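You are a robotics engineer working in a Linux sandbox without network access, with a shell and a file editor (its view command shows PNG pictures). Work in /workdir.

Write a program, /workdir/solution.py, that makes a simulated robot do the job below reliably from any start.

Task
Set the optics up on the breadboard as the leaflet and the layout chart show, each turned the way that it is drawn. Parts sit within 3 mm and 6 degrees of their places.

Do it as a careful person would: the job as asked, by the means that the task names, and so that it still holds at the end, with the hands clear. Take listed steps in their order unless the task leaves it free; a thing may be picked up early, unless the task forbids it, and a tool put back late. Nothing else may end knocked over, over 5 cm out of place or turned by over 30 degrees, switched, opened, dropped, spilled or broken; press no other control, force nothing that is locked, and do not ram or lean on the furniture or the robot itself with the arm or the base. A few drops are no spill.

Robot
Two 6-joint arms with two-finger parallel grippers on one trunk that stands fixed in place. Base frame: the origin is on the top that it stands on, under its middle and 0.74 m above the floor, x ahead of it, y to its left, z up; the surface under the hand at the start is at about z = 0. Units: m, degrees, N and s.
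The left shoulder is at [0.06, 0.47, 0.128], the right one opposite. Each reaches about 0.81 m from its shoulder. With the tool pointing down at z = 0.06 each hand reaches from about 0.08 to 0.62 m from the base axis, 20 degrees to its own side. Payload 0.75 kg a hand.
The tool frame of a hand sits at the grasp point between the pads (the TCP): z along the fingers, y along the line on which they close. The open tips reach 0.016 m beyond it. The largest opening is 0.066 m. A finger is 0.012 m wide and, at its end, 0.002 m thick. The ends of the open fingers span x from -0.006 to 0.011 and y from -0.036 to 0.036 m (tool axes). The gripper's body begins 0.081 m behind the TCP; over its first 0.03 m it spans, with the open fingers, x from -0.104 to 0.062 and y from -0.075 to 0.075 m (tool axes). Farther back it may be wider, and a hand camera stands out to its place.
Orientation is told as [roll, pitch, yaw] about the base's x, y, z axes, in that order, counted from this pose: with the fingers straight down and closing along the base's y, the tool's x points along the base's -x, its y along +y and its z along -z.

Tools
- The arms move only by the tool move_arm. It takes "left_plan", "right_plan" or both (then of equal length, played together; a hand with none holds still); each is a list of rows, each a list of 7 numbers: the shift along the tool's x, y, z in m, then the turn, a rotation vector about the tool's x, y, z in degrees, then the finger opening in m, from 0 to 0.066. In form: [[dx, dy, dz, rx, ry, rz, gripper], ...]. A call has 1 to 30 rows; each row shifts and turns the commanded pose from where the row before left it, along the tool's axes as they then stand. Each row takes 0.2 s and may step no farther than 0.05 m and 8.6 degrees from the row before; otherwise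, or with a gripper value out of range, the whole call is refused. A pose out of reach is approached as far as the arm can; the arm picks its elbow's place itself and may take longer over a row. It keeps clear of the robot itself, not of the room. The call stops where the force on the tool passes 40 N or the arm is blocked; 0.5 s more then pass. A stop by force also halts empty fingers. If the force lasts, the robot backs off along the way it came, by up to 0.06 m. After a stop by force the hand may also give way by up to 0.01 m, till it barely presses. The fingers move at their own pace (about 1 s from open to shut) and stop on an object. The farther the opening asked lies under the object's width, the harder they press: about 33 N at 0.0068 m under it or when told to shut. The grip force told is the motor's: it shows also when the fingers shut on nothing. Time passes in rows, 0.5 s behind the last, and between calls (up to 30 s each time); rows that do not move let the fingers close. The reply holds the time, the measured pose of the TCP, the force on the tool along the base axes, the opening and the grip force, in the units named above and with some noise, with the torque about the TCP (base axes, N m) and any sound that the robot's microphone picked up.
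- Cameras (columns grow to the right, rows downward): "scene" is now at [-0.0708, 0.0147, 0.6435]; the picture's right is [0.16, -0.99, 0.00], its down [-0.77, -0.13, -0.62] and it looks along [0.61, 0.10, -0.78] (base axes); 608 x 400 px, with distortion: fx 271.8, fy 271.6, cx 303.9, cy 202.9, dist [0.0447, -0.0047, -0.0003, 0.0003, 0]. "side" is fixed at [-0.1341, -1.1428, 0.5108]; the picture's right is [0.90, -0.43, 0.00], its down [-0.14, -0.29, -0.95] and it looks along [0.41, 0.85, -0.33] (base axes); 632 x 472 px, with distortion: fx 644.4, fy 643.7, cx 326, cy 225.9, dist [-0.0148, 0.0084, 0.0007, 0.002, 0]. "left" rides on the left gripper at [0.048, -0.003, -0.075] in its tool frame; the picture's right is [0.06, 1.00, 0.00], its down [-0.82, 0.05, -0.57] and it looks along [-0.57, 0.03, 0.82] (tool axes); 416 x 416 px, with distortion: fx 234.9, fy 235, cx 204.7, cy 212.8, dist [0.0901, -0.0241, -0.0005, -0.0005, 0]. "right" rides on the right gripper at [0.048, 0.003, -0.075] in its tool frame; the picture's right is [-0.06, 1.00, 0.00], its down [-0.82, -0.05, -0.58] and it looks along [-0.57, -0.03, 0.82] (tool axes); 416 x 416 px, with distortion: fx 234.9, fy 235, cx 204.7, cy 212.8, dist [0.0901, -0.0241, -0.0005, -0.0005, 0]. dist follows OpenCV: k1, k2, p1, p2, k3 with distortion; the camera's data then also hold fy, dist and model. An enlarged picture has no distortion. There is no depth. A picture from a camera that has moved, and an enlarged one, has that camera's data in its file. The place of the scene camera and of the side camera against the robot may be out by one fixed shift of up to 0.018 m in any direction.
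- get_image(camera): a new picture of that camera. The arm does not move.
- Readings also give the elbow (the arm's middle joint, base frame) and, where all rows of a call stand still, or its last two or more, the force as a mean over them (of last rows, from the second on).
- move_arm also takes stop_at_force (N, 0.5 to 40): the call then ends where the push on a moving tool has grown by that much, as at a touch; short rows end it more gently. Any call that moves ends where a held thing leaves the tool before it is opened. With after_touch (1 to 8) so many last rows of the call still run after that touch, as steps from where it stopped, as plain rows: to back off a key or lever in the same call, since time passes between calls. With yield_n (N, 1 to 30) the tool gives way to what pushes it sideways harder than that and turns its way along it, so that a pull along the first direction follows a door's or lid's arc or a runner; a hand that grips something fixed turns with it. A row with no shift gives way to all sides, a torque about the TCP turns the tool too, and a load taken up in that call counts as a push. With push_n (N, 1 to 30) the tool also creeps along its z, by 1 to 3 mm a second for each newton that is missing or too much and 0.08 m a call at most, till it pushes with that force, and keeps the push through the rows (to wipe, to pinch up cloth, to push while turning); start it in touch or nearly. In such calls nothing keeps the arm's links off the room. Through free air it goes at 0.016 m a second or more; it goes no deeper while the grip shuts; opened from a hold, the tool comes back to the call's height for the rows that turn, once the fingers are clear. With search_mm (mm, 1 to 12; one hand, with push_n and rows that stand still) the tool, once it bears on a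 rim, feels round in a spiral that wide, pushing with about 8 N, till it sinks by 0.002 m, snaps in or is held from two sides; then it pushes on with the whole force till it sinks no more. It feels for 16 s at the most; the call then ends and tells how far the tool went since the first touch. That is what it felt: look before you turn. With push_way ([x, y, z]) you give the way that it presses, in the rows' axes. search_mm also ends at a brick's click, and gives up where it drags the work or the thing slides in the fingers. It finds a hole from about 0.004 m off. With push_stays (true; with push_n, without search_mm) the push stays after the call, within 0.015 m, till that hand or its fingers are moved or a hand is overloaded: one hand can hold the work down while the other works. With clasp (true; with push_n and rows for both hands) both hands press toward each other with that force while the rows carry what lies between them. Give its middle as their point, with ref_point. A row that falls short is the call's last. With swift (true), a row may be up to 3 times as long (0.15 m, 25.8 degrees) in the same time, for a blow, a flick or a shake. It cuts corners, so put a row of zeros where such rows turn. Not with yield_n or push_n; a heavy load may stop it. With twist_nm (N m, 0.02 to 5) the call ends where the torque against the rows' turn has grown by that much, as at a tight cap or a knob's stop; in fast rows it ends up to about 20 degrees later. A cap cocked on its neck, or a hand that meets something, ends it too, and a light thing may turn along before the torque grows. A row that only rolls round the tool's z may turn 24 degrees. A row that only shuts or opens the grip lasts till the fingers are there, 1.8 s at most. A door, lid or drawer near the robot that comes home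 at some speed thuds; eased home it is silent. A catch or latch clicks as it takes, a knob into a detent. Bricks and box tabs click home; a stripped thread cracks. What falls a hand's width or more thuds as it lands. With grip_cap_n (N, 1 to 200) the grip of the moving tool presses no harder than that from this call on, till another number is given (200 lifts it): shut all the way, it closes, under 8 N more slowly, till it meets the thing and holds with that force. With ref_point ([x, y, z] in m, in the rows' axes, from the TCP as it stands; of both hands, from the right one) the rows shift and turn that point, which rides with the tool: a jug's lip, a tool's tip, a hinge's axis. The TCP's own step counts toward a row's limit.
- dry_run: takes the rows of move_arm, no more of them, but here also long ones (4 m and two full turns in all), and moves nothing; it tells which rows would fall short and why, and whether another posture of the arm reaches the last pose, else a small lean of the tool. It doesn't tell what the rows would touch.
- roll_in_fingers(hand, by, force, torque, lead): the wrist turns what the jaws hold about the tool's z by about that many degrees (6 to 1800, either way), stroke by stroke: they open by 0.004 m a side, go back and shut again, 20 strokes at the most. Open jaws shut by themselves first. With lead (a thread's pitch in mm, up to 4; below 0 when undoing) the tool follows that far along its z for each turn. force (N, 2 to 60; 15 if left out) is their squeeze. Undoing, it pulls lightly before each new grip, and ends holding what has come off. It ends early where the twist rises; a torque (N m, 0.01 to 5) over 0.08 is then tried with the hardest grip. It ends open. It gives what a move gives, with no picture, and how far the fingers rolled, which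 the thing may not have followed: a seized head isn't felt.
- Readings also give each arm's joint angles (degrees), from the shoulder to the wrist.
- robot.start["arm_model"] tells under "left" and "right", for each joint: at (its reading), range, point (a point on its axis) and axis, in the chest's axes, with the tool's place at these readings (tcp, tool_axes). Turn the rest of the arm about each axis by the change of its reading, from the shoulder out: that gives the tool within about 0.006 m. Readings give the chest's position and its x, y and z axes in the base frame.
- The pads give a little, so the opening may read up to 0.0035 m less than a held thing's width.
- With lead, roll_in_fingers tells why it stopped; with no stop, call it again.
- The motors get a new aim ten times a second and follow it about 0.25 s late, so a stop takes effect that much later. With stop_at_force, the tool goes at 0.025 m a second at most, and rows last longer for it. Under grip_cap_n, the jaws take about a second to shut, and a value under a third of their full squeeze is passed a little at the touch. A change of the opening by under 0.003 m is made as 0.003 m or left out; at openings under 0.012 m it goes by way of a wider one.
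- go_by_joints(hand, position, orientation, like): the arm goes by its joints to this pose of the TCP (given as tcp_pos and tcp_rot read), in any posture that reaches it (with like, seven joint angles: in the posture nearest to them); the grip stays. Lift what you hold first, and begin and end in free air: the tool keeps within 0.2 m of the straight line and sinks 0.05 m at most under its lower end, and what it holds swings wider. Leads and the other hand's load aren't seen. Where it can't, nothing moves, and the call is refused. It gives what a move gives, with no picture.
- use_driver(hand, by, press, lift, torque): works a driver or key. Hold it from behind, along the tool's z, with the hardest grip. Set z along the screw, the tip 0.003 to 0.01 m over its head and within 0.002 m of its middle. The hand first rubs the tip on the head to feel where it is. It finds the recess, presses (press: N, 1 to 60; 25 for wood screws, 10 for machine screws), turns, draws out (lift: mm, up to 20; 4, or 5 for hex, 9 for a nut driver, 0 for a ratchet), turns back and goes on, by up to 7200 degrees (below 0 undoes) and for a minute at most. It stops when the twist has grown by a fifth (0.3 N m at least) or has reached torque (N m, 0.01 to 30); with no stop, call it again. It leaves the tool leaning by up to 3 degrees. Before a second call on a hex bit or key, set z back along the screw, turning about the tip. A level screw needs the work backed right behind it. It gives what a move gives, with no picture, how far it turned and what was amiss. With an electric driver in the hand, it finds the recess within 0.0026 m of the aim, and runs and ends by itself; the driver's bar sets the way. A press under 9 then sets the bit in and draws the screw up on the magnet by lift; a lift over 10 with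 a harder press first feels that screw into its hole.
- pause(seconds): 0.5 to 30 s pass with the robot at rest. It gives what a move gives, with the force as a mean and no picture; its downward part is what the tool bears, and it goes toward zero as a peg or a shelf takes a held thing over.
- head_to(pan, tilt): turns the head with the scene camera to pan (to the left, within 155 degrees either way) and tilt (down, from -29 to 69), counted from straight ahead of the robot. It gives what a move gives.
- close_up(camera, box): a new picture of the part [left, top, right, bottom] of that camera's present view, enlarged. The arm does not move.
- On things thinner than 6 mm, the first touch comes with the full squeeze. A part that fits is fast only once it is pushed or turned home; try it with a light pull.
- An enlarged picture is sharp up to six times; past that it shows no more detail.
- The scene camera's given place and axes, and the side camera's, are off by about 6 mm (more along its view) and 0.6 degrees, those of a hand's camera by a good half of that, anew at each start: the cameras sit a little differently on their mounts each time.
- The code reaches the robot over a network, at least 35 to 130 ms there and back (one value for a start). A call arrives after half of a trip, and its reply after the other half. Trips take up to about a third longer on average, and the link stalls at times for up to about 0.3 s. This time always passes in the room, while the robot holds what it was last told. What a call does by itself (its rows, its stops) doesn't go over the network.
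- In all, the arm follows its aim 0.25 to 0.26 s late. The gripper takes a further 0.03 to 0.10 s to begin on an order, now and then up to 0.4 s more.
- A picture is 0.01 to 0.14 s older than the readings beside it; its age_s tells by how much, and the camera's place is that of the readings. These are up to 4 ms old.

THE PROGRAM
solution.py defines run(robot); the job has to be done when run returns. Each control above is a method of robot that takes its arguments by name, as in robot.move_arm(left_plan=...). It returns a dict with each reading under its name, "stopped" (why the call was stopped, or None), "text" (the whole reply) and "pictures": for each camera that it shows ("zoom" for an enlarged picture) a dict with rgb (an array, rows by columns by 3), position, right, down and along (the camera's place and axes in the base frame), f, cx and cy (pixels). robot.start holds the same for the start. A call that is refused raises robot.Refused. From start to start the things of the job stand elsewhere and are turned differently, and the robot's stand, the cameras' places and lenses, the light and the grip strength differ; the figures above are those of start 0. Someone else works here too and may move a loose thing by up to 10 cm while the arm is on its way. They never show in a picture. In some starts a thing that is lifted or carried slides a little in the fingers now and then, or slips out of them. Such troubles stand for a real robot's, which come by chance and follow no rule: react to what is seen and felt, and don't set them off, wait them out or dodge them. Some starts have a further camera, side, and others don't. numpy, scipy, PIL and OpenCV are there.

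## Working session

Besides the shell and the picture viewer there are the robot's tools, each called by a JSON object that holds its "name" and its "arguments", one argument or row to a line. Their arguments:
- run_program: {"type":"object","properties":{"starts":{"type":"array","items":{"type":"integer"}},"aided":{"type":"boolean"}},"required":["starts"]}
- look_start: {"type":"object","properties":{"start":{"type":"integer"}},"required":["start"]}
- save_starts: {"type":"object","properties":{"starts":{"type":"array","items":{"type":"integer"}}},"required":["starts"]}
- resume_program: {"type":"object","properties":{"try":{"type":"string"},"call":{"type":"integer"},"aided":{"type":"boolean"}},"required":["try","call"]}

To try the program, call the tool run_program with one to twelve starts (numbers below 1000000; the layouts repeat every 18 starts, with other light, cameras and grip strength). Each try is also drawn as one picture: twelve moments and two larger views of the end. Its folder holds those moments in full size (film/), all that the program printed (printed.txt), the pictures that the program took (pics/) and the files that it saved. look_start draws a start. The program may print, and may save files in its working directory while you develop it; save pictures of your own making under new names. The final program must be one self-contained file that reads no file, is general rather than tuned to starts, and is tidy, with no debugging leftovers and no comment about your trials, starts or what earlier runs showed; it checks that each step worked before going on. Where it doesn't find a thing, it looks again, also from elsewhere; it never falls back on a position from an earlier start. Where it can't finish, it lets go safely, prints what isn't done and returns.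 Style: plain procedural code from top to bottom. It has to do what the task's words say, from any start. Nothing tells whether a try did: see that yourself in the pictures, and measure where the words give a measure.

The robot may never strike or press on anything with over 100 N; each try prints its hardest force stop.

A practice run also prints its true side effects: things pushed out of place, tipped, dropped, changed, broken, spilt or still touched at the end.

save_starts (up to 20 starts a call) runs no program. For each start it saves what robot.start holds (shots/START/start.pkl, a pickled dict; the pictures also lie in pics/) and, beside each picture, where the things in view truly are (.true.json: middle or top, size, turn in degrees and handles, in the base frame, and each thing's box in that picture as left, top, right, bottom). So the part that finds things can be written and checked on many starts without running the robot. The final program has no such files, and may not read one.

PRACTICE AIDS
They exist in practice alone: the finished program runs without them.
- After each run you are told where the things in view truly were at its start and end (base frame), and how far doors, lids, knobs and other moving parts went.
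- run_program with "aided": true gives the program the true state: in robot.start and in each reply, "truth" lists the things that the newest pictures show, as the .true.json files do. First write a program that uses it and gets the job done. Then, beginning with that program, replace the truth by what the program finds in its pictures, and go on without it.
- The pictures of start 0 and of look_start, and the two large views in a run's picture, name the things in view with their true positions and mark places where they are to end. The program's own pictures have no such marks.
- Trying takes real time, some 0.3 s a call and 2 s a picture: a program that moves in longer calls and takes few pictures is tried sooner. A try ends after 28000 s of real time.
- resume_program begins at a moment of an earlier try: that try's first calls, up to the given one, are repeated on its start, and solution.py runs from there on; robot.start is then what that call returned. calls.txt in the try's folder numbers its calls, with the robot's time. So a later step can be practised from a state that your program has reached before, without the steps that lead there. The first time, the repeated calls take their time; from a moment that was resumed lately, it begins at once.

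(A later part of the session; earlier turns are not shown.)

```bash
cd /workdir/dev; cat geo.py bench.py
```

```text
import numpy as np, cv2
from scipy.spatial import ConvexHull
from scipy.spatial.transform import Rotation
MM=1e-3
def pose(R=np.eye(3), p=(0, 0, 0)):
    T = np.eye(4); T[:3, :3] = R; T[:3, 3] = p
    return T
def turn(axis, degrees):
    return pose(Rotation.from_euler(axis, degrees, degrees=True).as_matrix())
def shift(x=0.0, y=0.0, z=0.0):
    return pose(p=(x, y, z))
def inverse(T):
    return pose(T[:3, :3].T, -T[:3, :3].T @ T[:3, 3])
def carry(T, X):
    return X @ T[:3, :3].T + T[:3, 3]
def nudge(v):
    return pose(Rotation.from_rotvec(v[3:]).as_matrix(), v[:3])
def gap(A, B):
    D = inverse(A) @ B
    return np.r_[D[:3, 3], Rotation.from_matrix(D[:3, :3]).as_rotvec()]

def box(centre, size, paint, chamfer=0.0):
    half = np.array(size) / 2
    signs = np.array([[x, y, z] for x in (-1, 1) for y in (-1, 1) for z in (-1, 1)])
    corners = np.concatenate([signs * (half - chamfer * (1 - row)) for row in np.eye(3)])
    return ('solid', (np.unique(corners, axis=0) + centre) * MM, paint)
def circle(axis, centre, diameter, sides):
    a = (np.arange(sides) + 0.5) * 2 * np.pi / sides
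    r = diameter / 2 * (1 + (np.pi / sides) ** 2 / 3)
    return np.roll(np.c_[0 * a, r * np.cos(a), r * np.sin(a)], 'xyz'.index(axis), axis=1) + centre
def rod(axis, centre, diameter, length, paint, sides=20):
    along = np.eye(3)['xyz'.index(axis)] * length / 2
    rim = circle(axis, centre, diameter, sides)
    return ('solid', np.r_[rim - along, rim + along] * MM, paint)
def mark(outline, facing, paint):
    return ('mark', np.array(outline, float) * MM, paint, np.array(facing, float))
def spot(axis, centre, diameter, paint, sides=16):
    facing = np.eye(3)['xyz'.index(axis[1])] * (1 if axis[0] == '+' else -1)
    return mark(circle(axis[1], centre, diameter, sides), facing, paint)
def patch(x, y, z, dx, dy, paint):
    return mark([[x + a * dx / 2, y + b * dy / 2, z] for a, b in ((-1, -1), (1, -1), (1, 1), (-1, 1))], (0, 0, 1), paint)

def build(pieces, spacing=0.002):
    lines, planes, solids = [], [], []
    for k, piece in enumerate(pieces):
        points = piece[1]
        if piece[0] == 'mark':
            for a, b in zip(points, np.roll(points, -1, 0)):
                lines.append(np.r_[a, b, piece[3], piece[3], 1, k, points.mean(0)])
            continue
        hull = ConvexHull(points)
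        faces = hull.equations
        for i, (corners, beside) in enumerate(zip(hull.simplices, hull.neighbors)):
            for c, j in enumerate(beside):
                bend = faces[i, :3] @ faces[j, :3]
                if j > i and bend < 0.9999:
                    a, b = points[np.delete(corners, c)]
                    lines.append(np.r_[a, b, faces[i, :3], faces[j, :3], bend < 0.75, k, points.mean(0)])
        planes.append(np.unique(faces.round(6) + 0.0, axis=0)); solids.append(points)
    lines = np.array(lines)
    span = lines[:, 3:6] - lines[:, :3]
    length = np.linalg.norm(span, axis=1)
    count = np.maximum(1, np.round(length / spacing)).astype(int)
    k = np.repeat(np.arange(len(lines)), count)
    t = np.concatenate([(np.arange(n) + 0.5) / n for n in count])
    return dict(at=lines[k, :3] + t[:, None] * span[k], way=(span / length[:, None])[k], n1=lines[k, 6:9], n2=lines[k, 9:12],
                sharp=lines[k, 12] > 0, lift=lines[k, 6:9] * (lines[k, 6:9] == lines[k, 9:12]).all(1)[:, None] * 0.0015, piece=lines[k, 13].astype(int), inner=lines[k, 14:17], weight=(length / count / spacing)[k],
                planes=planes, solids=solids, pieces=pieces)

def blocked(model, X, eye):
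    """Which points (model frame) the model's solids hide from the eye."""
    hidden = np.zeros(len(X), bool)
    ray = eye - X
    unit = ray / np.linalg.norm(ray, axis=1)[:, None]
    for planes, points in zip(model['planes'], model['solids']):
        c = points.mean(0); r2 = ((points - c) ** 2).sum(1).max()
        d = c - X
        near = np.flatnonzero(((d * d).sum(1) - np.einsum('ij,ij->i', d, unit) ** 2 < r2) & ~hidden)
        if not len(near): continue
        slope = ray[near] @ planes[:, :3].T
        slope[slope == 0] = 1e-12
        t = -(X[near] @ planes[:, :3].T + planes[:, 3] + 1e-4) / slope
        enter = np.where(slope < 0, t, 0).max(1).clip(0); leave = np.where(slope > 0, t, 1).min(1).clip(None, 1)
        hidden[near[enter < leave]] = True
    return hidden

def view_of(picture):
    R = np.stack([picture['right'], picture['down'], picture['along']], 1)
    return dict(rgb=picture['rgb'], T=pose(Rotation.from_matrix(R).as_matrix(), picture['position']),
                f=np.array([picture['f'], picture.get('fy', picture['f'])]), c=np.array([picture['cx'], picture['cy']]),
                k=picture.get('dist', [0, 0])[:2])
def pixels(view, C):
    xy = C[..., :2] / np.maximum(C[..., 2:], 1e-3)
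    r2 = np.minimum((xy * xy).sum(-1, keepdims=True), 2.5)
    return xy * (1 + view['k'][0] * r2 + view['k'][1] * r2 * r2) * view['f'] + view['c']
def inside(view, uv, margin=2):
    h, w = view['rgb'].shape[:2]
    return (uv[..., 0] > margin) & (uv[..., 0] < w - 1 - margin) & (uv[..., 1] > margin) & (uv[..., 1] < h - 1 - margin)
def visible(model, M, view=None):
    eye = inverse(M)[:3, 3]
    ray = eye - model['at']; ray /= np.linalg.norm(ray, axis=1)[:, None]
    a, b = (model['n1'] * ray).sum(1), (model['n2'] * ray).sum(1)
    k = np.flatnonzero((a * b < 0) | (model['sharp'] & (a > 0.1) & (b > 0.1)))
    if view is not None:
        k = k[inside(view, pixels(view, carry(M, model['at'][k])))]
    return k[~blocked(model, model['at'][k] + model['lift'][k], eye)]
def normals(view, C, way):
    uv = pixels(view, C)
    t = pixels(view, C + way * 1e-4) - uv
    t /= np.linalg.norm(t, axis=-1, keepdims=True) + 1e-12
    return uv, np.stack([-t[..., 1], t[..., 0]], -1)
def slopes(view):
    if 'dx' not in view:
        g = cv2.GaussianBlur(np.sqrt(view['rgb'].astype('f4') + 8) * 16, (0, 0), 0.8)
        view['dx'] = cv2.Sobel(g, -1, 1, 0, scale=1 / 8); view['dy'] = cv2.Sobel(g, -1, 0, 1, scale=1 / 8)
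    return view['dx'], view['dy']
def sample(image, uv):
    uv = uv.astype('f4')
    return cv2.remap(image, uv[..., 0], uv[..., 1], cv2.INTER_LINEAR, borderMode=cv2.BORDER_REPLICATE)
def find_edges(view, uv, n, reach):
    """Signed distance along n to the best edge in the picture, and how sure it is."""
    s = np.arange(-np.ceil(reach) - 1, np.ceil(reach) + 1.1, 1.0)
    line = uv[:, None] + s[:, None] * n[:, None]
    dx, dy = slopes(view)
    gx, gy = sample(dx, line), sample(dy, line)
    nx, ny = n[:, :1, None], n[:, 1:, None]
    across = np.sqrt(((gx * nx + gy * ny) ** 2).mean(-1)); along = np.sqrt(((gy * nx - gx * ny) ** 2).mean(-1))
    power = across[:, 1:-1]
    peak = (power >= across[:, :-2]) & (power > across[:, 2:])
    sure = (power - along[:, 1:-1]).clip(0); sure = sure ** 2 / (sure ** 2 + 2.5 ** 2) * peak
    i = (sure * np.sqrt(power) * np.exp(-1.0 * (s[1:-1] / reach) ** 2)).argmax(1); r = np.arange(len(uv))
    a, b, c = across[r, i], across[r, i + 1], across[r, i + 2]
    return s[i + 1] + (0.5 * (a - c) / np.minimum(a + c - 2 * b, -1e-6)).clip(-.5, .5), sure[r, i]
def edge_terms(model, k, M, view, reach):
    """Normal equations for a small motion of the model, in its own frame."""
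    X = model['at'][k]; C = carry(M, X)
    uv, n = normals(view, C, model['way'][k] @ M[:3, :3].T)
    miss, sure = find_edges(view, uv, n, reach)
    g = np.stack([((pixels(view, C + M[:3, i] * 1e-5) - uv) * n).sum(1) * 1e5 for i in range(3)], 1)
    J = np.c_[g, np.cross(X, g)]
    return J, miss, sure * model['weight'][k]
def solve(J, miss, w, scale, H0, g0):
    step = np.zeros(J.shape[1])
    for _ in range(4):
        u = w / (1 + ((miss - J @ step) / scale) ** 2) ** 2
        H = (J * u[:, None]).T @ J
        step = np.linalg.solve(H + H0, J.T @ (u * miss) + g0)
    return step, H
def draw(view, model, M, scale=1, colour=(0,255,0), img=None):
    if img is None: img=cv2.resize(view['rgb'],None,fx=scale,fy=scale,interpolation=cv2.INTER_CUBIC)
    k=visible(model,M,view); uv=(pixels(view,carry(M,model['at'][k]))+.5)*scale-.5
    for u,v in np.round(uv).astype(int): img[v:v+1,u:u+1]=colour
    return img
from geo import *
TOP, RACK, HOLDER = 12.7, 7.6, 29.1
LABELS=[(71.2,170.4,35.4),(71.2,100.2,52.7),(71.2,30.2,52.7),(71.2,-39.8,29.8),(64.3,-178,41.2),(48.1,-61.9,35.4),(.3,-64,29.8),(-26.6,-135.8,29.8),(-83.7,175.3,41.2),(-83.7,74.2,52.7),(-90.7,-174.1,41.2),(-102.7,124.4,41.2),(-102.7,-4.8,81.8),(-119.7,-64,29.8)]
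HOLDERS = ([(x, y, TOP, 1, 0) for x, y in [(100, 170), (100, 30), (100, -40), (100, -170), (-55, -170), (-55, 75), (-55, 175)]] + [(x, -100, TOP, 0, -1) for x in (52, 0, -112)]
           + [(44 * i, 305 * s + (35 if i % 2 else -35), RACK, 0, -1 if i % 2 else 1) for s in (-1, 1) for i in range(-2, 3)])
TRAYS = [(100, 100, 74.6, 31.4, 46.9, 10), (-55, 125, 69.8, 42, 22, 10), (-55, -100, 72.7, 36, 36.2, 10), (-55, -8, 72.8, 33.6, 76.1, 5.2)]
def bench_pieces():
    pieces = [box((0, 0, TOP / 2), (280, 420, TOP), 'steel', 0.8)] + [box((0, y, RACK / 2), (240, 120, RACK), 'dark', 0.8) for y in (-305, 305)]
    for x, y, z, a, b in HOLDERS:
        pieces += [rod('z', (x, y, z + HOLDER / 2), 24.3, HOLDER, 'black'), rod('z', (x, y, z + 2), 30, 4, 'steel'), spot('+z', (x, y, z + HOLDER - 0.3), 13.3, 'bore'),
                   rod('x' if a else 'y', (x + a * 18.9, y + b * 18.9, z + 17.8), 10.6, 5.3, 'black', 8)]
    for x, y, z, dx, dy, h in TRAYS:
        pieces += [rod('z', (x, y, (TOP + z - 6) / 2), 24.3, z - 6 - TOP, 'steel'), rod('z', (x, y, TOP + 1.7), 30.4, 3.4, 'steel'), box((x, y, z - h / 2), (dx, dy, h), 'black'),
                   patch(x, y, z, dx - 3.4, dy - 3.4, 'bore')]
    pieces += [box((-55, -8, 66.1), (42.6, 85, 3), 'black')] + [patch(x, y, TOP, 12, w, 'white') for x, y, w in LABELS]
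    pieces += [patch(x, y, TOP, dx, dy, 'red') for x, y, dx, dy in ((100.2, 0, 3, 340), (-54.8, 2.5, 3, 345), (22.5, -170, 155, 3), (-31, -100, 162, 3))]
    for x in np.arange(-112.5, 113, 25):
        for y in np.arange(-187.5, 188, 25):
            if all(abs(x - a) > 10 or abs(y - b) > w / 2 + 4 for a, b, w in LABELS) and all(np.hypot(x - h[0], y - h[1]) > 18 for h in HOLDERS):
                pieces.append(spot('+z', (x, y, TOP), 5.15, 'black', 8))
    return pieces
```

```bash
cd /workdir/dev; cat arm.py cal.py
```

```text
from geo import *
from scipy.optimize import least_squares
HANDS = {'left': 1, 'right': -1}
DOWN = turn('y', 180)
UPPER, FOREARM, WRIST = np.array([0.05955, 0, 0.3]), 0.3, 0.1997
LOW = np.radians([-170, -100, 12, -170, 15, -168]); HIGH = np.radians([170, 66, 165, 170, 121, 168])
SAG = np.radians([0, 0.135, 0.16, 0.68, 0.65, 0])
PLAY = np.radians([0.22, 0.57, 0.38, 0.09, 0.06, 0.33])
def spin(axis, a):
    a = np.asarray(a); R = np.zeros(a.shape + (3, 3)); i, j = (axis + 1) % 3, (axis + 2) % 3
    R[..., axis, axis] = 1; R[..., i, i] = R[..., j, j] = np.cos(a); R[..., j, i] = np.sin(a); R[..., i, j] = -np.sin(a)
    return R
def links(q):
    upper = spin(2, q[..., 0]) @ spin(1, q[..., 1]); fore = upper @ spin(1, q[..., 2]); rolled = fore @ spin(2, q[..., 3])
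    tool = rolled @ spin(1, q[..., 4]) @ spin(2, q[..., 5])
    elbow = upper @ UPPER
    return upper, rolled, tool, elbow, elbow + FOREARM * fore[..., 2]
def forward(q):
    _, _, tool, _, wrist = links(q)
    T = np.zeros(q.shape[:-1] + (4, 4)); T[..., :3, :3] = tool; T[..., :3, 3] = wrist + WRIST * tool[..., 2]; T[..., 3, 3] = 1
    return T
def backward(T):
    w = T[..., :3, 3] - WRIST * T[..., :3, 2]
    a, bend = np.linalg.norm(UPPER), np.arctan2(UPPER[0], UPPER[2])
    d = np.linalg.norm(w, axis=-1).clip(0.02, a + FOREARM)
    q0 = np.arctan2(w[..., 1], w[..., 0])
    q1 = np.arctan2(np.hypot(w[..., 0], w[..., 1]), w[..., 2]) - np.arccos(((d * d + a * a - FOREARM ** 2) / (2 * d * a)).clip(-1, 1)) - bend
    q2 = np.arccos(((d * d - a * a - FOREARM ** 2) / (2 * a * FOREARM)).clip(-1, 1)) + bend
    M = spin(1, -q1 - q2) @ spin(2, -q0) @ T[..., :3, :3]
    return np.stack([q0, q1, q2, np.arctan2(M[..., 1, 2], M[..., 0, 2]), np.arccos(M[..., 2, 2].clip(-1, 1)), np.arctan2(M[..., 2, 1], -M[..., 2, 0])], -1)
def load(q):
    upper, rolled, tool, elbow, wrist = links(q)
    hand = np.cross(0.09 * tool[..., 2], [0, 0, -8.8])
    at_elbow = hand + np.cross(wrist - elbow, [0, 0, -12.7]); at_shoulder = at_elbow + np.cross(elbow, [0, 0, -21.7])
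    zero = np.zeros(q.shape[:-1])
    return np.stack([zero, (at_shoulder * upper[..., 1]).sum(-1), (at_elbow * upper[..., 1]).sum(-1), (hand * rolled[..., 2]).sum(-1), (hand * rolled[..., 1]).sum(-1), zero], -1)
def shoulder(hand):
    return shift(0.06, 0.47 * HANDS[hand], 0.128)
def true_tool(arm, q):
    return arm['base'] @ forward(q + arm['offset'] + arm['flex'] * load(q))
def joints_for(arm, T):
    q = backward(inverse(arm['base']) @ T) - arm['offset']
    return q - arm['flex'] * load(q)
def note(cell, reply):
    for hand, arm in cell['arms'].items():
        T = pose(Rotation.from_euler('xyz', reply[hand + '_tcp_rot'], degrees=True).as_matrix(), reply[hand + '_tcp_pos']) @ DOWN
        arm['q'] = backward(inverse(shoulder(hand)) @ T); arm['width'] = reply[hand + '_gripper_width']; arm['force'] = np.array(reply[hand + '_contact_force'])
    return reply
def resync(cell, hand, q):
    arm = cell['arms'][hand]; T = shoulder(hand) @ forward(q); s = -HANDS[hand]
    note(cell, cell['robot'].go_by_joints(hand=hand, position=T[:3, 3].tolist(), orientation=Rotation.from_matrix((T @ DOWN)[:3, :3]).as_euler('xyz', degrees=True).tolist(),
         like=np.degrees([s * q[0], q[1], 0, q[2], s * q[3], q[4], s * q[5]]).tolist()))
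    arm['aim'] = q
def send(cell, hand, aims, pace=0.04, **options):
    arm = cell['arms'][hand]; rows = []
    for q in aims:
        n = 1
        while True:
            T = forward(np.linspace(arm['aim'], q, n + 1)); steps = np.array([gap(a, b) for a, b in zip(T, T[1:])])
            over = max(np.linalg.norm(steps[:, :3], axis=1).max() / pace, np.linalg.norm(steps[:, 3:], axis=1).max() / 0.145)
            if over <= 1: break
            n = int(np.ceil(n * over))
        rows += [[*s[:3].tolist(), *np.degrees(s[3:]).tolist(), arm['opening']] for s in steps]; arm['aim'] = q
    for i in range(0, len(rows), 30):
        reply = note(cell, cell['robot'].move_arm(**{hand + '_plan': rows[i:i + 30]}, **options))
        extra=[l for l in reply['text'].split('\n') if not l.startswith(('time_s','left_','right_','chest','head','left joints','right joints','stops so far'))]
        if extra: print('TEXT',extra)
        if reply['stopped'] or 'commanded pose' in reply['text']:
            arm['aim'] = arm['q']; print('stopped',reply['stopped'])
            return False
    if np.abs(arm['aim']-arm['q']).max()>.06: print('DRIFT',np.degrees(arm['aim']).round(),np.degrees(arm['q']).round())
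    return True
def aim_for(q, way):
    return q - SAG * load(q) + PLAY * way
def go(cell, hand, q):
    arm = cell['arms'][hand]
    return send(cell, hand, [aim_for(q, np.sign(q - arm['q']))])
def hand_view(cell, hand, box=None):
    arm = cell['arms'][hand]
    pictures = (cell['robot'].get_image(camera=hand) if box is None else cell['robot'].close_up(camera=hand, box=box))['pictures']
    view = view_of(next(iter(pictures.values())))
    view['q'] = backward(inverse(shoulder(hand)) @ view['T'] @ inverse(arm['given mount']))
    view['T'] = true_tool(arm, view['q']) @ arm['mount']; view['hand'] = hand; view['width'] = arm['width']
    return view
def scene_view(cell, box=None):
    pictures = (cell['robot'].get_image(camera='scene') if box is None else cell['robot'].close_up(camera='scene', box=box))['pictures']
    view = view_of(next(iter(pictures.values())))
    view['T'] = cell['scene fix'] @ view['T']
    return view
def zoom_box(lens, T, X, radius):
    C = carry(inverse(T), np.asarray(X)); u, v = pixels(lens, C); h, w = lens['rgb'].shape[:2]
    b = np.clip(radius * lens['f'][0] / C[2], h / 12, h / 2); a = b * w / h
    u, v = np.clip(u, a, w - a), np.clip(v, b, h - b)
    return [float(x) for x in (u - a, v - b, u + a, v + b)]
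def new_cell(robot):
    start = robot.start; cell = dict(robot=robot, arms={}, lens=view_of(start['pictures']['scene'])); cell['scene fix'] = np.eye(4)
    for hand in HANDS:
        lens = view_of(start['pictures'][hand])
        tool = pose(Rotation.from_matrix(np.transpose(start['arm_model'][hand]['tool_axes'])).as_matrix(), start[hand + '_tcp_pos'])
        mount = inverse(tool) @ lens['T']
        cell['arms'][hand] = {'base': shoulder(hand), 'offset': np.zeros(6), 'flex': np.zeros(6), 'mount': mount, 'given mount': mount, 'lens': lens, 'opening': 0.066, 'sights': []}
    note(cell, start)
    return cell
from arm import *
import bench
BENCH=build(bench.bench_pieces(),.003)
def cue_points():
    out={'red':[],'black':[],'white':[]}
    for p in BENCH['pieces']:
        if p[0]!='mark' or p[2] not in out:continue
        if p[2]=='black': out['black'].append(p[1].mean(0))
        else:
            a,b=p[1].min(0),p[1].max(0);i=np.argmax(b-a);c=(a+b)/2
            for t in np.arange(a[i]+.003,b[i],.008): q=c.copy();q[i]=t;out[p[2]].append(q)
    return {k:np.array(v) for k,v in out.items()}
CP=cue_points()
def board_likeness(view,Ms,px):
    a=view['rgb'].astype('f4');g=a.mean(2)
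    red=((a[...,0]-np.maximum(a[...,1],a[...,2]))/(a[...,0]+20)*3).clip(0,1)
    rel=cv2.GaussianBlur(g,(0,0),px*.0015)/(cv2.GaussianBlur(g,(0,0),px*.012)+5)
    cu=dict(red=cv2.dilate(red,np.ones((3,3))),black=((1-rel)*3).clip(-.3,1),white=((rel-1)*3).clip(-1,1));s=0
    for k,X in CP.items():
        uv=pixels(view,(X@Ms[:,:3,:3].transpose(0,2,1)+Ms[:,None,:3,3]).astype('f4'))
        s=s+(sample(cu[k],uv)*inside(view,uv)).sum(1)
    return s
def fit_bench(views,B,reaches):
    ks=[]
    for v in views:
        M=inverse(v['T'])@B;k=visible(BENCH,M,v)
        if 'mask' in v and len(k): k=k[sample(v['mask'],pixels(v,carry(M,BENCH['at'][k]))[None])[0]==0]
        ks.append(k)
    for reach in reaches:
        J,e,w=[np.concatenate(a) for a in zip(*[edge_terms(BENCH,k,inverse(v['T'])@B,v,reach) for v,k in zip(views,ks) if len(k)])]
        st,H=solve(J,e,w,max(reach/2,.7),np.eye(6)*1e2,np.zeros(6));B=B@nudge(st)
    return B,(w*(abs(e-J@st)<.7)).sum()/len(w),H
def finger_mask(v):
    g=v['rgb'].mean(2);mask=cv2.morphologyEx((g<45).astype('u1'),cv2.MORPH_OPEN,np.ones((15,15)));n,l=cv2.connectedComponents(mask)
    v['mask']=cv2.dilate(np.isin(l,[x for x in set(l[300,:40])|set(l[300,-40:]) if x]).astype('u1'),np.ones((9,9)))
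def find_board(cell):
    v=scene_view(cell)
    Bs=np.array([shift(x,y) for x in np.arange(.2,.46,.005) for y in np.arange(-.12,.16,.005)])
    Bs=np.concatenate([Bs@turn('z',a) for a in range(-16,17,2)])
    sc=np.concatenate([board_likeness(v,inverse(v['T'])@b,400) for b in np.array_split(Bs,20)])
    B,q,_=fit_bench([v],Bs[sc.argmax()],[3,2,2,1.5])
    vs=[scene_view(cell,zoom_box(cell['lens'],v['T'],carry(B,np.array([0,y,.02])),.17)) for y in (-.22,0,.22)]
    B,q,_=fit_bench(vs,B,[5,3,2]);B,q,_=fit_bench(vs,B,[2,1.5]);print('board',q,gap(np.eye(4),B).round(4))
    cell['scene fix']=inverse(B);cell['scene T']=inverse(B)@v['T']
    flat=shift(*B[:2,3])@turn('z',np.degrees(np.arctan2(B[1,0],B[0,0])))
    for hand,arm in cell['arms'].items(): arm['base']=arm['given base']=inverse(flat)@shoulder(hand);arm['x']=np.zeros(24)
SPREAD=np.r_[np.radians([.7,.7,.7,3,3,3]),[.004]*3,np.radians([.4]*3),.015,.015,.001,np.radians([.15,.15,1]),np.radians([.01,.1,.2,.3,.4,.01])]
def set_arm(arm,x):
    x=x*SPREAD;arm.update(offset=x[:6],mount=arm['given mount']@nudge(x[6:12]),base=arm['given base']@nudge(x[12:18]),flex=x[18:])
def refit(arm):
    q=np.array([s[0] for s in arm['sights']]);seen=np.array([np.linalg.inv(s[1]) for s in arm['sights']]);W=np.array([s[2] for s in arm['sights']])
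    def f(x):
        set_arm(arm,x);D=true_tool(arm,q)@arm['mount']@seen
        e=np.c_[D[:,:3,3],Rotation.from_matrix(D[:,:3,:3]).as_rotvec()]
        return np.r_[np.einsum('nij,nj->ni',W,e).ravel(),x]
    r=least_squares(f,arm['x'],loss='soft_l1',f_scale=2,diff_step=None);arm['x']=r.x;e=f(r.x)
    return np.sqrt((e[:-24].reshape(-1,6)**2).mean(1))
def sight(cell,hand,span):
    arm=cell['arms'][hand];v=hand_view(cell,hand);finger_mask(v)
    a=np.arange(-span,span+.1,.75);G=np.stack(np.meshgrid(a,a,np.arange(-6,6.1,1.5)*span/10),-1).reshape(-1,3)
    Rs=np.tile(np.eye(4),(len(G),1,1));Rs[:,:3,:3]=Rotation.from_rotvec(G,degrees=True).as_matrix()
    Ms=Rs@inverse(v['T']);sc=board_likeness(v,Ms,1200);res=[]
    for _ in range(3):
        i=sc.argmax();sc[np.abs(G-G[i])[:,:2].max(1)<2]=-99
        res.append(fit_bench([v],v['T']@Ms[i],[6,4,3,2]))
    B,q,H=fit_bench([v],max(res,key=lambda r:r[1])[0],[3,2,1.5,1.5])
    T=inverse(B)@v['T'];p=T[:3,3]
    A=np.eye(6);A[:3,3:]=np.cross(np.eye(3),p)
    C=np.linalg.inv(H+np.eye(6))*1.5**2+A@np.diag([.0002]*3+[.001]*3)**2@A.T
    if q>.25: arm['sights'].append((v['q'],T,np.linalg.inv(np.linalg.cholesky(C))));e=refit(arm);print(hand,round(q,2),(gap(v['T'],T)*1e3).round(1),e.round(1))
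    else: print('poor sight',q)
    v['T']=T
    return v
def park(cell,hand):
    go(cell,hand,backward(shift(.24,.04*HANDS[hand],.17)@DOWN))
def calibrate(cell):
    for hand,arm in cell['arms'].items():
        resync(cell,hand,backward(shift(0,0,.03)@forward(arm['q'])));park(cell,hand)
    note(cell,cell['robot'].head_to(pan=0,tilt=60));find_board(cell)
    for hand,s in HANDS.items():
        arm=cell['arms'][hand]
        for i,(x,y,z,yaw,tilt) in enumerate([(-.1,.13,.22,-50,0),(-.03,.2,.19,-140,15),(0,.1,.2,170,25),(-.08,.02,.19,-100,-15),(-.06,.12,.2,0,30),(0,.05,.2,60,10),(-.06,.25,.2,-20,-5),(-.14,.05,.19,10,0)]):
            q=joints_for(arm,shift(x,s*y,z)@turn('z',s*yaw)@DOWN@turn('y',tilt))
            if (q<LOW).any() or (q>HIGH).any(): print('skip',i,np.degrees(q).round());continue
            go(cell,hand,q);note(cell,cell['robot'].pause(seconds=.5));sight(cell,hand,10 if len(arm['sights'])<3 else 4)
        print(np.round(arm['x']*SPREAD*np.r_[[57.3]*6,[1e3]*3,[57.3]*3,[1e3]*3,[57.3]*9],2))
        park(cell,hand)
```

```bash
cd /workdir/dev; cat parts.py rp.py t15.py t11.py; cat ../solution.py; ls /tmp/*.pkl
```

```text
from geo import *
PP=dict(pd=12,ph=43,cd=21,c0=22,c1=26,z=62,
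 rd=38,rt=12,bd=23,bt=13,bi=20,rfx=11,rfy=14,rf0=42,pind=4,pin1=89,
 fx=11,fy=34,fz=32,fc=2,fbd=18,fb1=17,fbi=10,fkd=9,fk1=17,fo=0,
 dx=20,dy=30,d0=43,d1=82,dc=2,do=0,drd=21,dr1=14.5,dri=13,dpd=9,dp1=93,
 ud=32,ut=2.2,up=5,uo=-1,ucd=22,uc0=14,urd=21,ur0=11,ur1=17,uri=12,ufx=14,ufy=14,
 mb0=-7.5,mb1=-.5,mf0=1,mf1=7,mby=38,mbz=38,mfy=36,mfz=36,mc=1.5,mz=63,mkd=11,mk0=12,mk1=20,mky=13,mkz=13,mrd=29,mr1=10,mri=25,mpx=16,mpy=20,mp0=42,mpo=0,
 ix=42,iy=26,iz=26,ic=1.2,ird=11,ir1=23.5,iri=5,a0=-17,a1=2,a2=17,aw=3,ah=9,
 c=30,cc=1.2,cdisc=18,cl=18,cw=1.6,
 vx=70,vy=28,vt=7,vd=24,vdisc=16,vc=.6,
 sx=83,sy=41,sz=33,sd=6,sdz=15,
 bx=16,by=36,bc=1.5,bdisc=24)
def span(x0,x1,dy,dz,z,paint,c=0): return box(((x0+x1)/2,0,z),(x1-x0,dy,dz),paint,c)
def tube(x0,x1,d,z,paint,sides=20,y=0): return rod('x',((x0+x1)/2,y,z),d,x1-x0,paint,sides)
def post(P): return [rod('z',(0,0,P['ph']/2),P['pd'],P['ph'],'steel'),rod('z',(0,0,(P['c0']+P['c1'])/2),P['cd'],P['c1']-P['c0'],'steel')]
def ring(P,paint):
    z=P['z']
    return post(P)+[rod('x',(0,0,z),P['rd'],P['rt'],paint,28),box((0,0,P['rf0']+2),(P['rfx'],P['rfy'],4),paint)]+[spot(s+'x',(k*P['rt']/2,0,z),P['bd'],'glass',20) for s,k in (('+',1),('-',-1))]
def fibre(P):
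    z=P['z'];o=P['fo']
    return post(P)+[box((o,0,z),(P['fx'],P['fy'],P['fz']),'green',P['fc']),tube(0,P['fb1'],P['fbd'],z,'steel'),spot('+x',(P['fb1'],0,z),P['fbi'],'glass'),tube(-P['fk1'],0,P['fkd'],z,'black',8)]
def diode(P):
    z=P['z']
    return post(P)+[box((P['do'],0,(P['d0']+P['d1'])/2),(P['dx'],P['dy'],P['d1']-P['d0']),'red',P['dc']),tube(0,P['dr1'],P['drd'],z,'steel'),spot('+x',(P['dr1'],0,z),P['dri'],'black'),rod('z',(P['do'],0,(P['dp1']+70)/2),P['dpd'],P['dp1']-70,'steel',12)]
def dump(P):
    z=P['z']
    return post(P)+[rod('x',(P['uo']+i*P['up'],0,z),P['ud'],P['ut'],'black') for i in range(-2,3)]+[tube(-P['uc0'],P['ur0'],P['ucd'],z,'black'),tube(P['ur0'],P['ur1'],P['urd'],z,'steel'),spot('+x',(P['ur1'],0,z),P['uri'],'black'),box((0,0,46),(P['ufx'],P['ufy'],8),'black')]
def mirror(P):
    z=P['mz']
    return post(P)+[span(P['mb0'],P['mb1'],P['mby'],P['mbz'],z,'steel',P['mc']),span(P['mf0'],P['mf1'],P['mfy'],P['mfz'],z,'steel',P['mc']),tube(0,P['mr1'],P['mrd'],z,'black'),spot('+x',(P['mr1'],0,z),P['mri'],'glass',20),box((P['mpo'],0,P['mp0']+1.5),(P['mpx'],P['mpy'],3),'steel')]+[p for s in (1,-1) for p in (tube(-P['mk1'],-P['mk0'],P['mkd'],z+s*P['mkz'],'black',8,s*P['mky']),tube(-P['mk0'],-12,4,z+s*P['mkz'],'gold',6,s*P['mky']))]
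def isolator(P):
    h=P['iz'];a0,a1,a2,w,b=[P[k] for k in ('a0','a1','a2','aw','ah')]
    return [box((0,0,h/2),(P['ix'],P['iy'],h),'yellow',P['ic']),rod('x',(0,0,h/2),P['ird'],2*P['ir1'],'steel',12),mark([[a0,-w,h],[a1,-w,h],[a1,-b,h],[a2,0,h],[a1,b,h],[a1,w,h],[a0,w,h]],(0,0,1),'black')]
def cube(P):
    c=P['c'];l=P['cl']*.7071;w=P['cw']*.7071
    return [box((0,0,c/2),(c,c,c),'purple',P['cc']),mark([[l+w,-l+w,c],[-l+w,l+w,c],[-l-w,l-w,c],[l-w,-l-w,c]],(0,0,1),'white')]+[spot(s+a,(k*c/2*(a=='x'),k*c/2*(a=='y'),c/2),P['cdisc'],'black') for a in 'xy' for s,k in (('+',1),('-',-1))]
def cell(P):
    h=P['vy'];x=P['vx']/2
    return [rod('x',(0,0,h/2),P['vd'],2*x-4,'glass')]+[p for s,k in (('+',1),('-',-1)) for p in (box((k*(x-P['vt']/2),0,h/2),(P['vt'],h,h),'white'),spot(s+'x',(k*x,0,h/2),P['vdisc'],'black'))]
def shield(P):
    return [box((0,0,P['sz']/2),(P['sx'],P['sy'],P['sz']),'grey')]+[spot(s+'x',(k*P['sx']/2,0,P['sdz']),P['sd'],'black',8) for s,k in (('+',1),('-',-1))]
def filt(P):
    h=P['by']
    return [box((0,0,h/2),(P['bx'],h,h),'brown',P['bc'])]+[spot(s+'x',(k*P['bx']/2,0,h/2),P['bdisc'],'glass') for s,k in (('+',1),('-',-1))]
MAKE={'fibre collimator':fibre,'half-wave plate':lambda P:ring(P,'blue'),'quarter-wave plate':lambda P:ring(P,'orange'),'focusing lens':lambda P:ring(P,'white'),
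 'brass iris':lambda P:ring(P,'gold')+[rod('z',(0,0,(P['pin1']+78)/2),P['pind'],P['pin1']-78,'steel',8)],'silver mirror':mirror,'red photodiode':diode,'beam dump':dump,
 'optical isolator':isolator,'splitter cube':cube,'vapour cell':cell,'magnetic shield':shield,'filter block':filt}
import json,glob,pickle,os
from cal import *
np.set_printoptions(linewidth=200,suppress=True,precision=2)
def pic(f):
    p=json.load(open(f[:-4]+'.json'));p['rgb']=cv2.imread(f)[...,::-1].copy();return view_of(p)
def pics(run): return sorted(glob.glob(f'/workdir/runs/{run}/pics/*.png'))
from rp import *
import cal
def locate(v,B):
    B,q,H=fit_bench([v],B,[3,2,1.5,1.5]);T=inverse(B)@v['T'];A=np.eye(6);A[:3,3:]=np.cross(np.eye(3),T[:3,3])
    C=np.linalg.inv(H+np.eye(6))*1.5**2+A@np.diag([.0002]*3+[.001]*3)**2@A.T
    return q,(v['q'],T,np.linalg.inv(np.linalg.cholesky(C)))
for s in (14,8):
    D,W,arms=pickle.load(open(f'/workdir/runs/007_start{s}/D.pkl','rb'));F=pics(f'007_start{s}')
    sv=[pic(f) for f in F if f.endswith('zoom.png')][:3];old=[v for n,t,v in D if 'hand' not in v][0]['T']@inverse(sv[0]['T'])
    B,q,_=fit_bench(sv,inverse(old),[5,3,2]);B,q,_=fit_bench(sv,B,[2,1.5,1.5]);print('scene',q,gap(inverse(old),B)*1e3)
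    for n,t,v in D:
        if 'hand' not in v: v['T']=inverse(B)@inverse(old)@v['T']
    for hand,arm in arms.items():
        vs=[pic(f) for f in F if f.endswith(hand+'.png')][1:9]
        for v in vs: v['q']=backward(inverse(shoulder(hand))@v['T']@inverse(arm['given mount']));finger_mask(v)
        for it in range(3):
            R=[]
            for v in vs: v['T']=true_tool(arm,v['q'])@arm['mount'];R.append(locate(v,fit_bench([v],np.eye(4),[6,4,3])[0]))
            arm['sights']=[r[1] for r in R];print(hand,np.array([r[0] for r in R]),refit(arm))
        print(np.round(arm['x']*SPREAD*np.r_[[57.3]*6,[1e3]*3,[57.3]*3,[1e3]*3,[57.3]*9],2))
        print('board in base',gap(np.eye(4),shoulder(hand)@inverse(arm['base']))*[1e3,1e3,1e3,57,57,57])
        for n,t,v in D:
            if v.get('hand')==hand: v['T']=true_tool(arm,v['q'])@arm['mount']
    pickle.dump((D,[a['base']@inverse(shoulder(h)) for h,a in arms.items()],arms),open(f'/tmp/D{s}.pkl','wb'))
    import json
    print([t for t in json.load(open(f'/workdir/shots/{s}/pics/000_scene.true.json'))['things'] if t['size'][0]>.2])
import pickle,sys,time
from parts import *
np.set_printoptions(linewidth=200,suppress=True,precision=2)
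DD=[pickle.load(open(f'/tmp/D{s}.pkl','rb')) for s in (14,8)]
INST=[]
for D,W,_ in DD:
    d={}
    for n,t,v in D:
        if isinstance(t,dict): d.setdefault(str(t),dict(name=n,t=t,W=W[0]@nudge(gap(W[0],W[1])/2),views=[]))['views'].append(v)
    INST+=d.values()
def fit(m,Pz,views,reaches):
    for i,r in enumerate(reaches):
        if i%2==0: ks=[visible(m,inverse(v['T'])@Pz,v) for v in views]
        T=[edge_terms(m,k,inverse(v['T'])@Pz,v,r*v['f'][0]*1e-3/np.linalg.norm(v['T'][:3,3]-Pz[:3,3])) for v,k in zip(views,ks) if len(k)>5]
        J,e,w=[np.concatenate(a) for a in zip(*T)]
        st,H=solve(J,e,w,max(r*2,1),np.eye(6)*1e3,np.zeros(6));Pz=Pz@nudge(st)
    return Pz,(w*(abs(e-J@st)<1.5)).sum()/len(w)
if __name__=='__main__':
  for I in INST:
    t=I['t'];m=build(MAKE[I['name']](PP),.003);V=np.concatenate(m['solids']);c=(V.min(0)+V.max(0))/2
    if t['tilt']==0: C=[I['W']@shift(*t['centre'])@turn('z',t['yaw']+a)@shift(*-c) for a in (0,90,180,270)]
    else: C=[I['W']@shift(*t['centre'])@turn('z',a)@turn('y',t['tilt'])@shift(*-c) for a in range(0,360,15)]
    C=[shift(a,b)@p for p in C for a,b in (((0,0),(0,.006),(0,-.006),(.006,0),(-.006,0)) if t['tilt']==0 else [(0,0)])];R=[fit(m,p,I['views'],[7,6,5,4,3,2,1.5,1,1]) for p in C];i=np.argmax([r[1] for r in R]);I['P']=R[i][0]
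    print(I['name'],i,round(R[i][1],2),t['yaw'],gap(C[i],I['P'])*[1e3,1e3,1e3,57,57,57])
    for v in I['views']: v.pop('dx',0);v.pop('dy',0)
  pickle.dump(INST,open('/tmp/inst.pkl','wb'))
import sys,time,pickle; sys.path.insert(0,'/workdir/dev')
from cal import *
np.set_printoptions(linewidth=200,suppress=True,precision=2)
def run(robot):
    cell=new_cell(robot);L=[];rng=np.random.default_rng(1)
    for hand,arm in cell['arms'].items():
        resync(cell,hand,backward(shift(0,0,.03)@forward(arm['q'])));park(cell,hand)
        s=HANDS[hand]
        for i in range(6):
            r,a=rng.uniform(.25,.52),-s*rng.uniform(50,70);T=turn('z',a)@shift(r,0,.05)@DOWN@turn('y',-rng.uniform(0,25))@turn('z',rng.uniform(-90,90));q=backward(T)
            way=np.sign(backward(shift(0,0,-.02)@T)-q+1e-9);bias=np.zeros(6)
            log=lambda k,q:L.append((hand,i,k,q.copy(),arm['aim'].copy(),arm['q'].copy(),way.copy()))
            go(cell,hand,q-way*np.radians(3));off=np.ones(6)
            for j in range(5):
                aim=aim_for(q,way)+bias;back=aim-way*off*(2*PLAY+np.radians(.9))
                send(cell,hand,[back,back,(back+2*aim)/3,aim,aim,aim]);log('come',q)
                centre=aim-way*PLAY*.7
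                send(cell,hand,[centre]*2);log('ease',q)
                if j>0: bias+=(q-arm['q'])*.8
            note(cell,robot.pause(seconds=3));log('wait',q)
            for d in (.004,.004):
                dq=np.array([0,d/r,0,0,0,0]);q=q+dq;aim=centre.copy();aim[1]=(aim_for(q,way)+bias)[1];send(cell,hand,[aim]*3);log('down',q)
        park(cell,hand)
    pickle.dump(L,open('D.pkl','wb'))
/tmp/D14.pkl
/tmp/D8.pkl
/tmp/P.pkl
/tmp/bv.pkl
/tmp/cal14.pkl
/tmp/cal6.pkl
/tmp/cal7.pkl
/tmp/calb14.pkl
/tmp/calb6.pkl
/tmp/calb7.pkl
/tmp/inst.pkl
/tmp/inst2.pkl
/tmp/inst3.pkl
/tmp/inst4.pkl
/tmp/inst5.pkl
```

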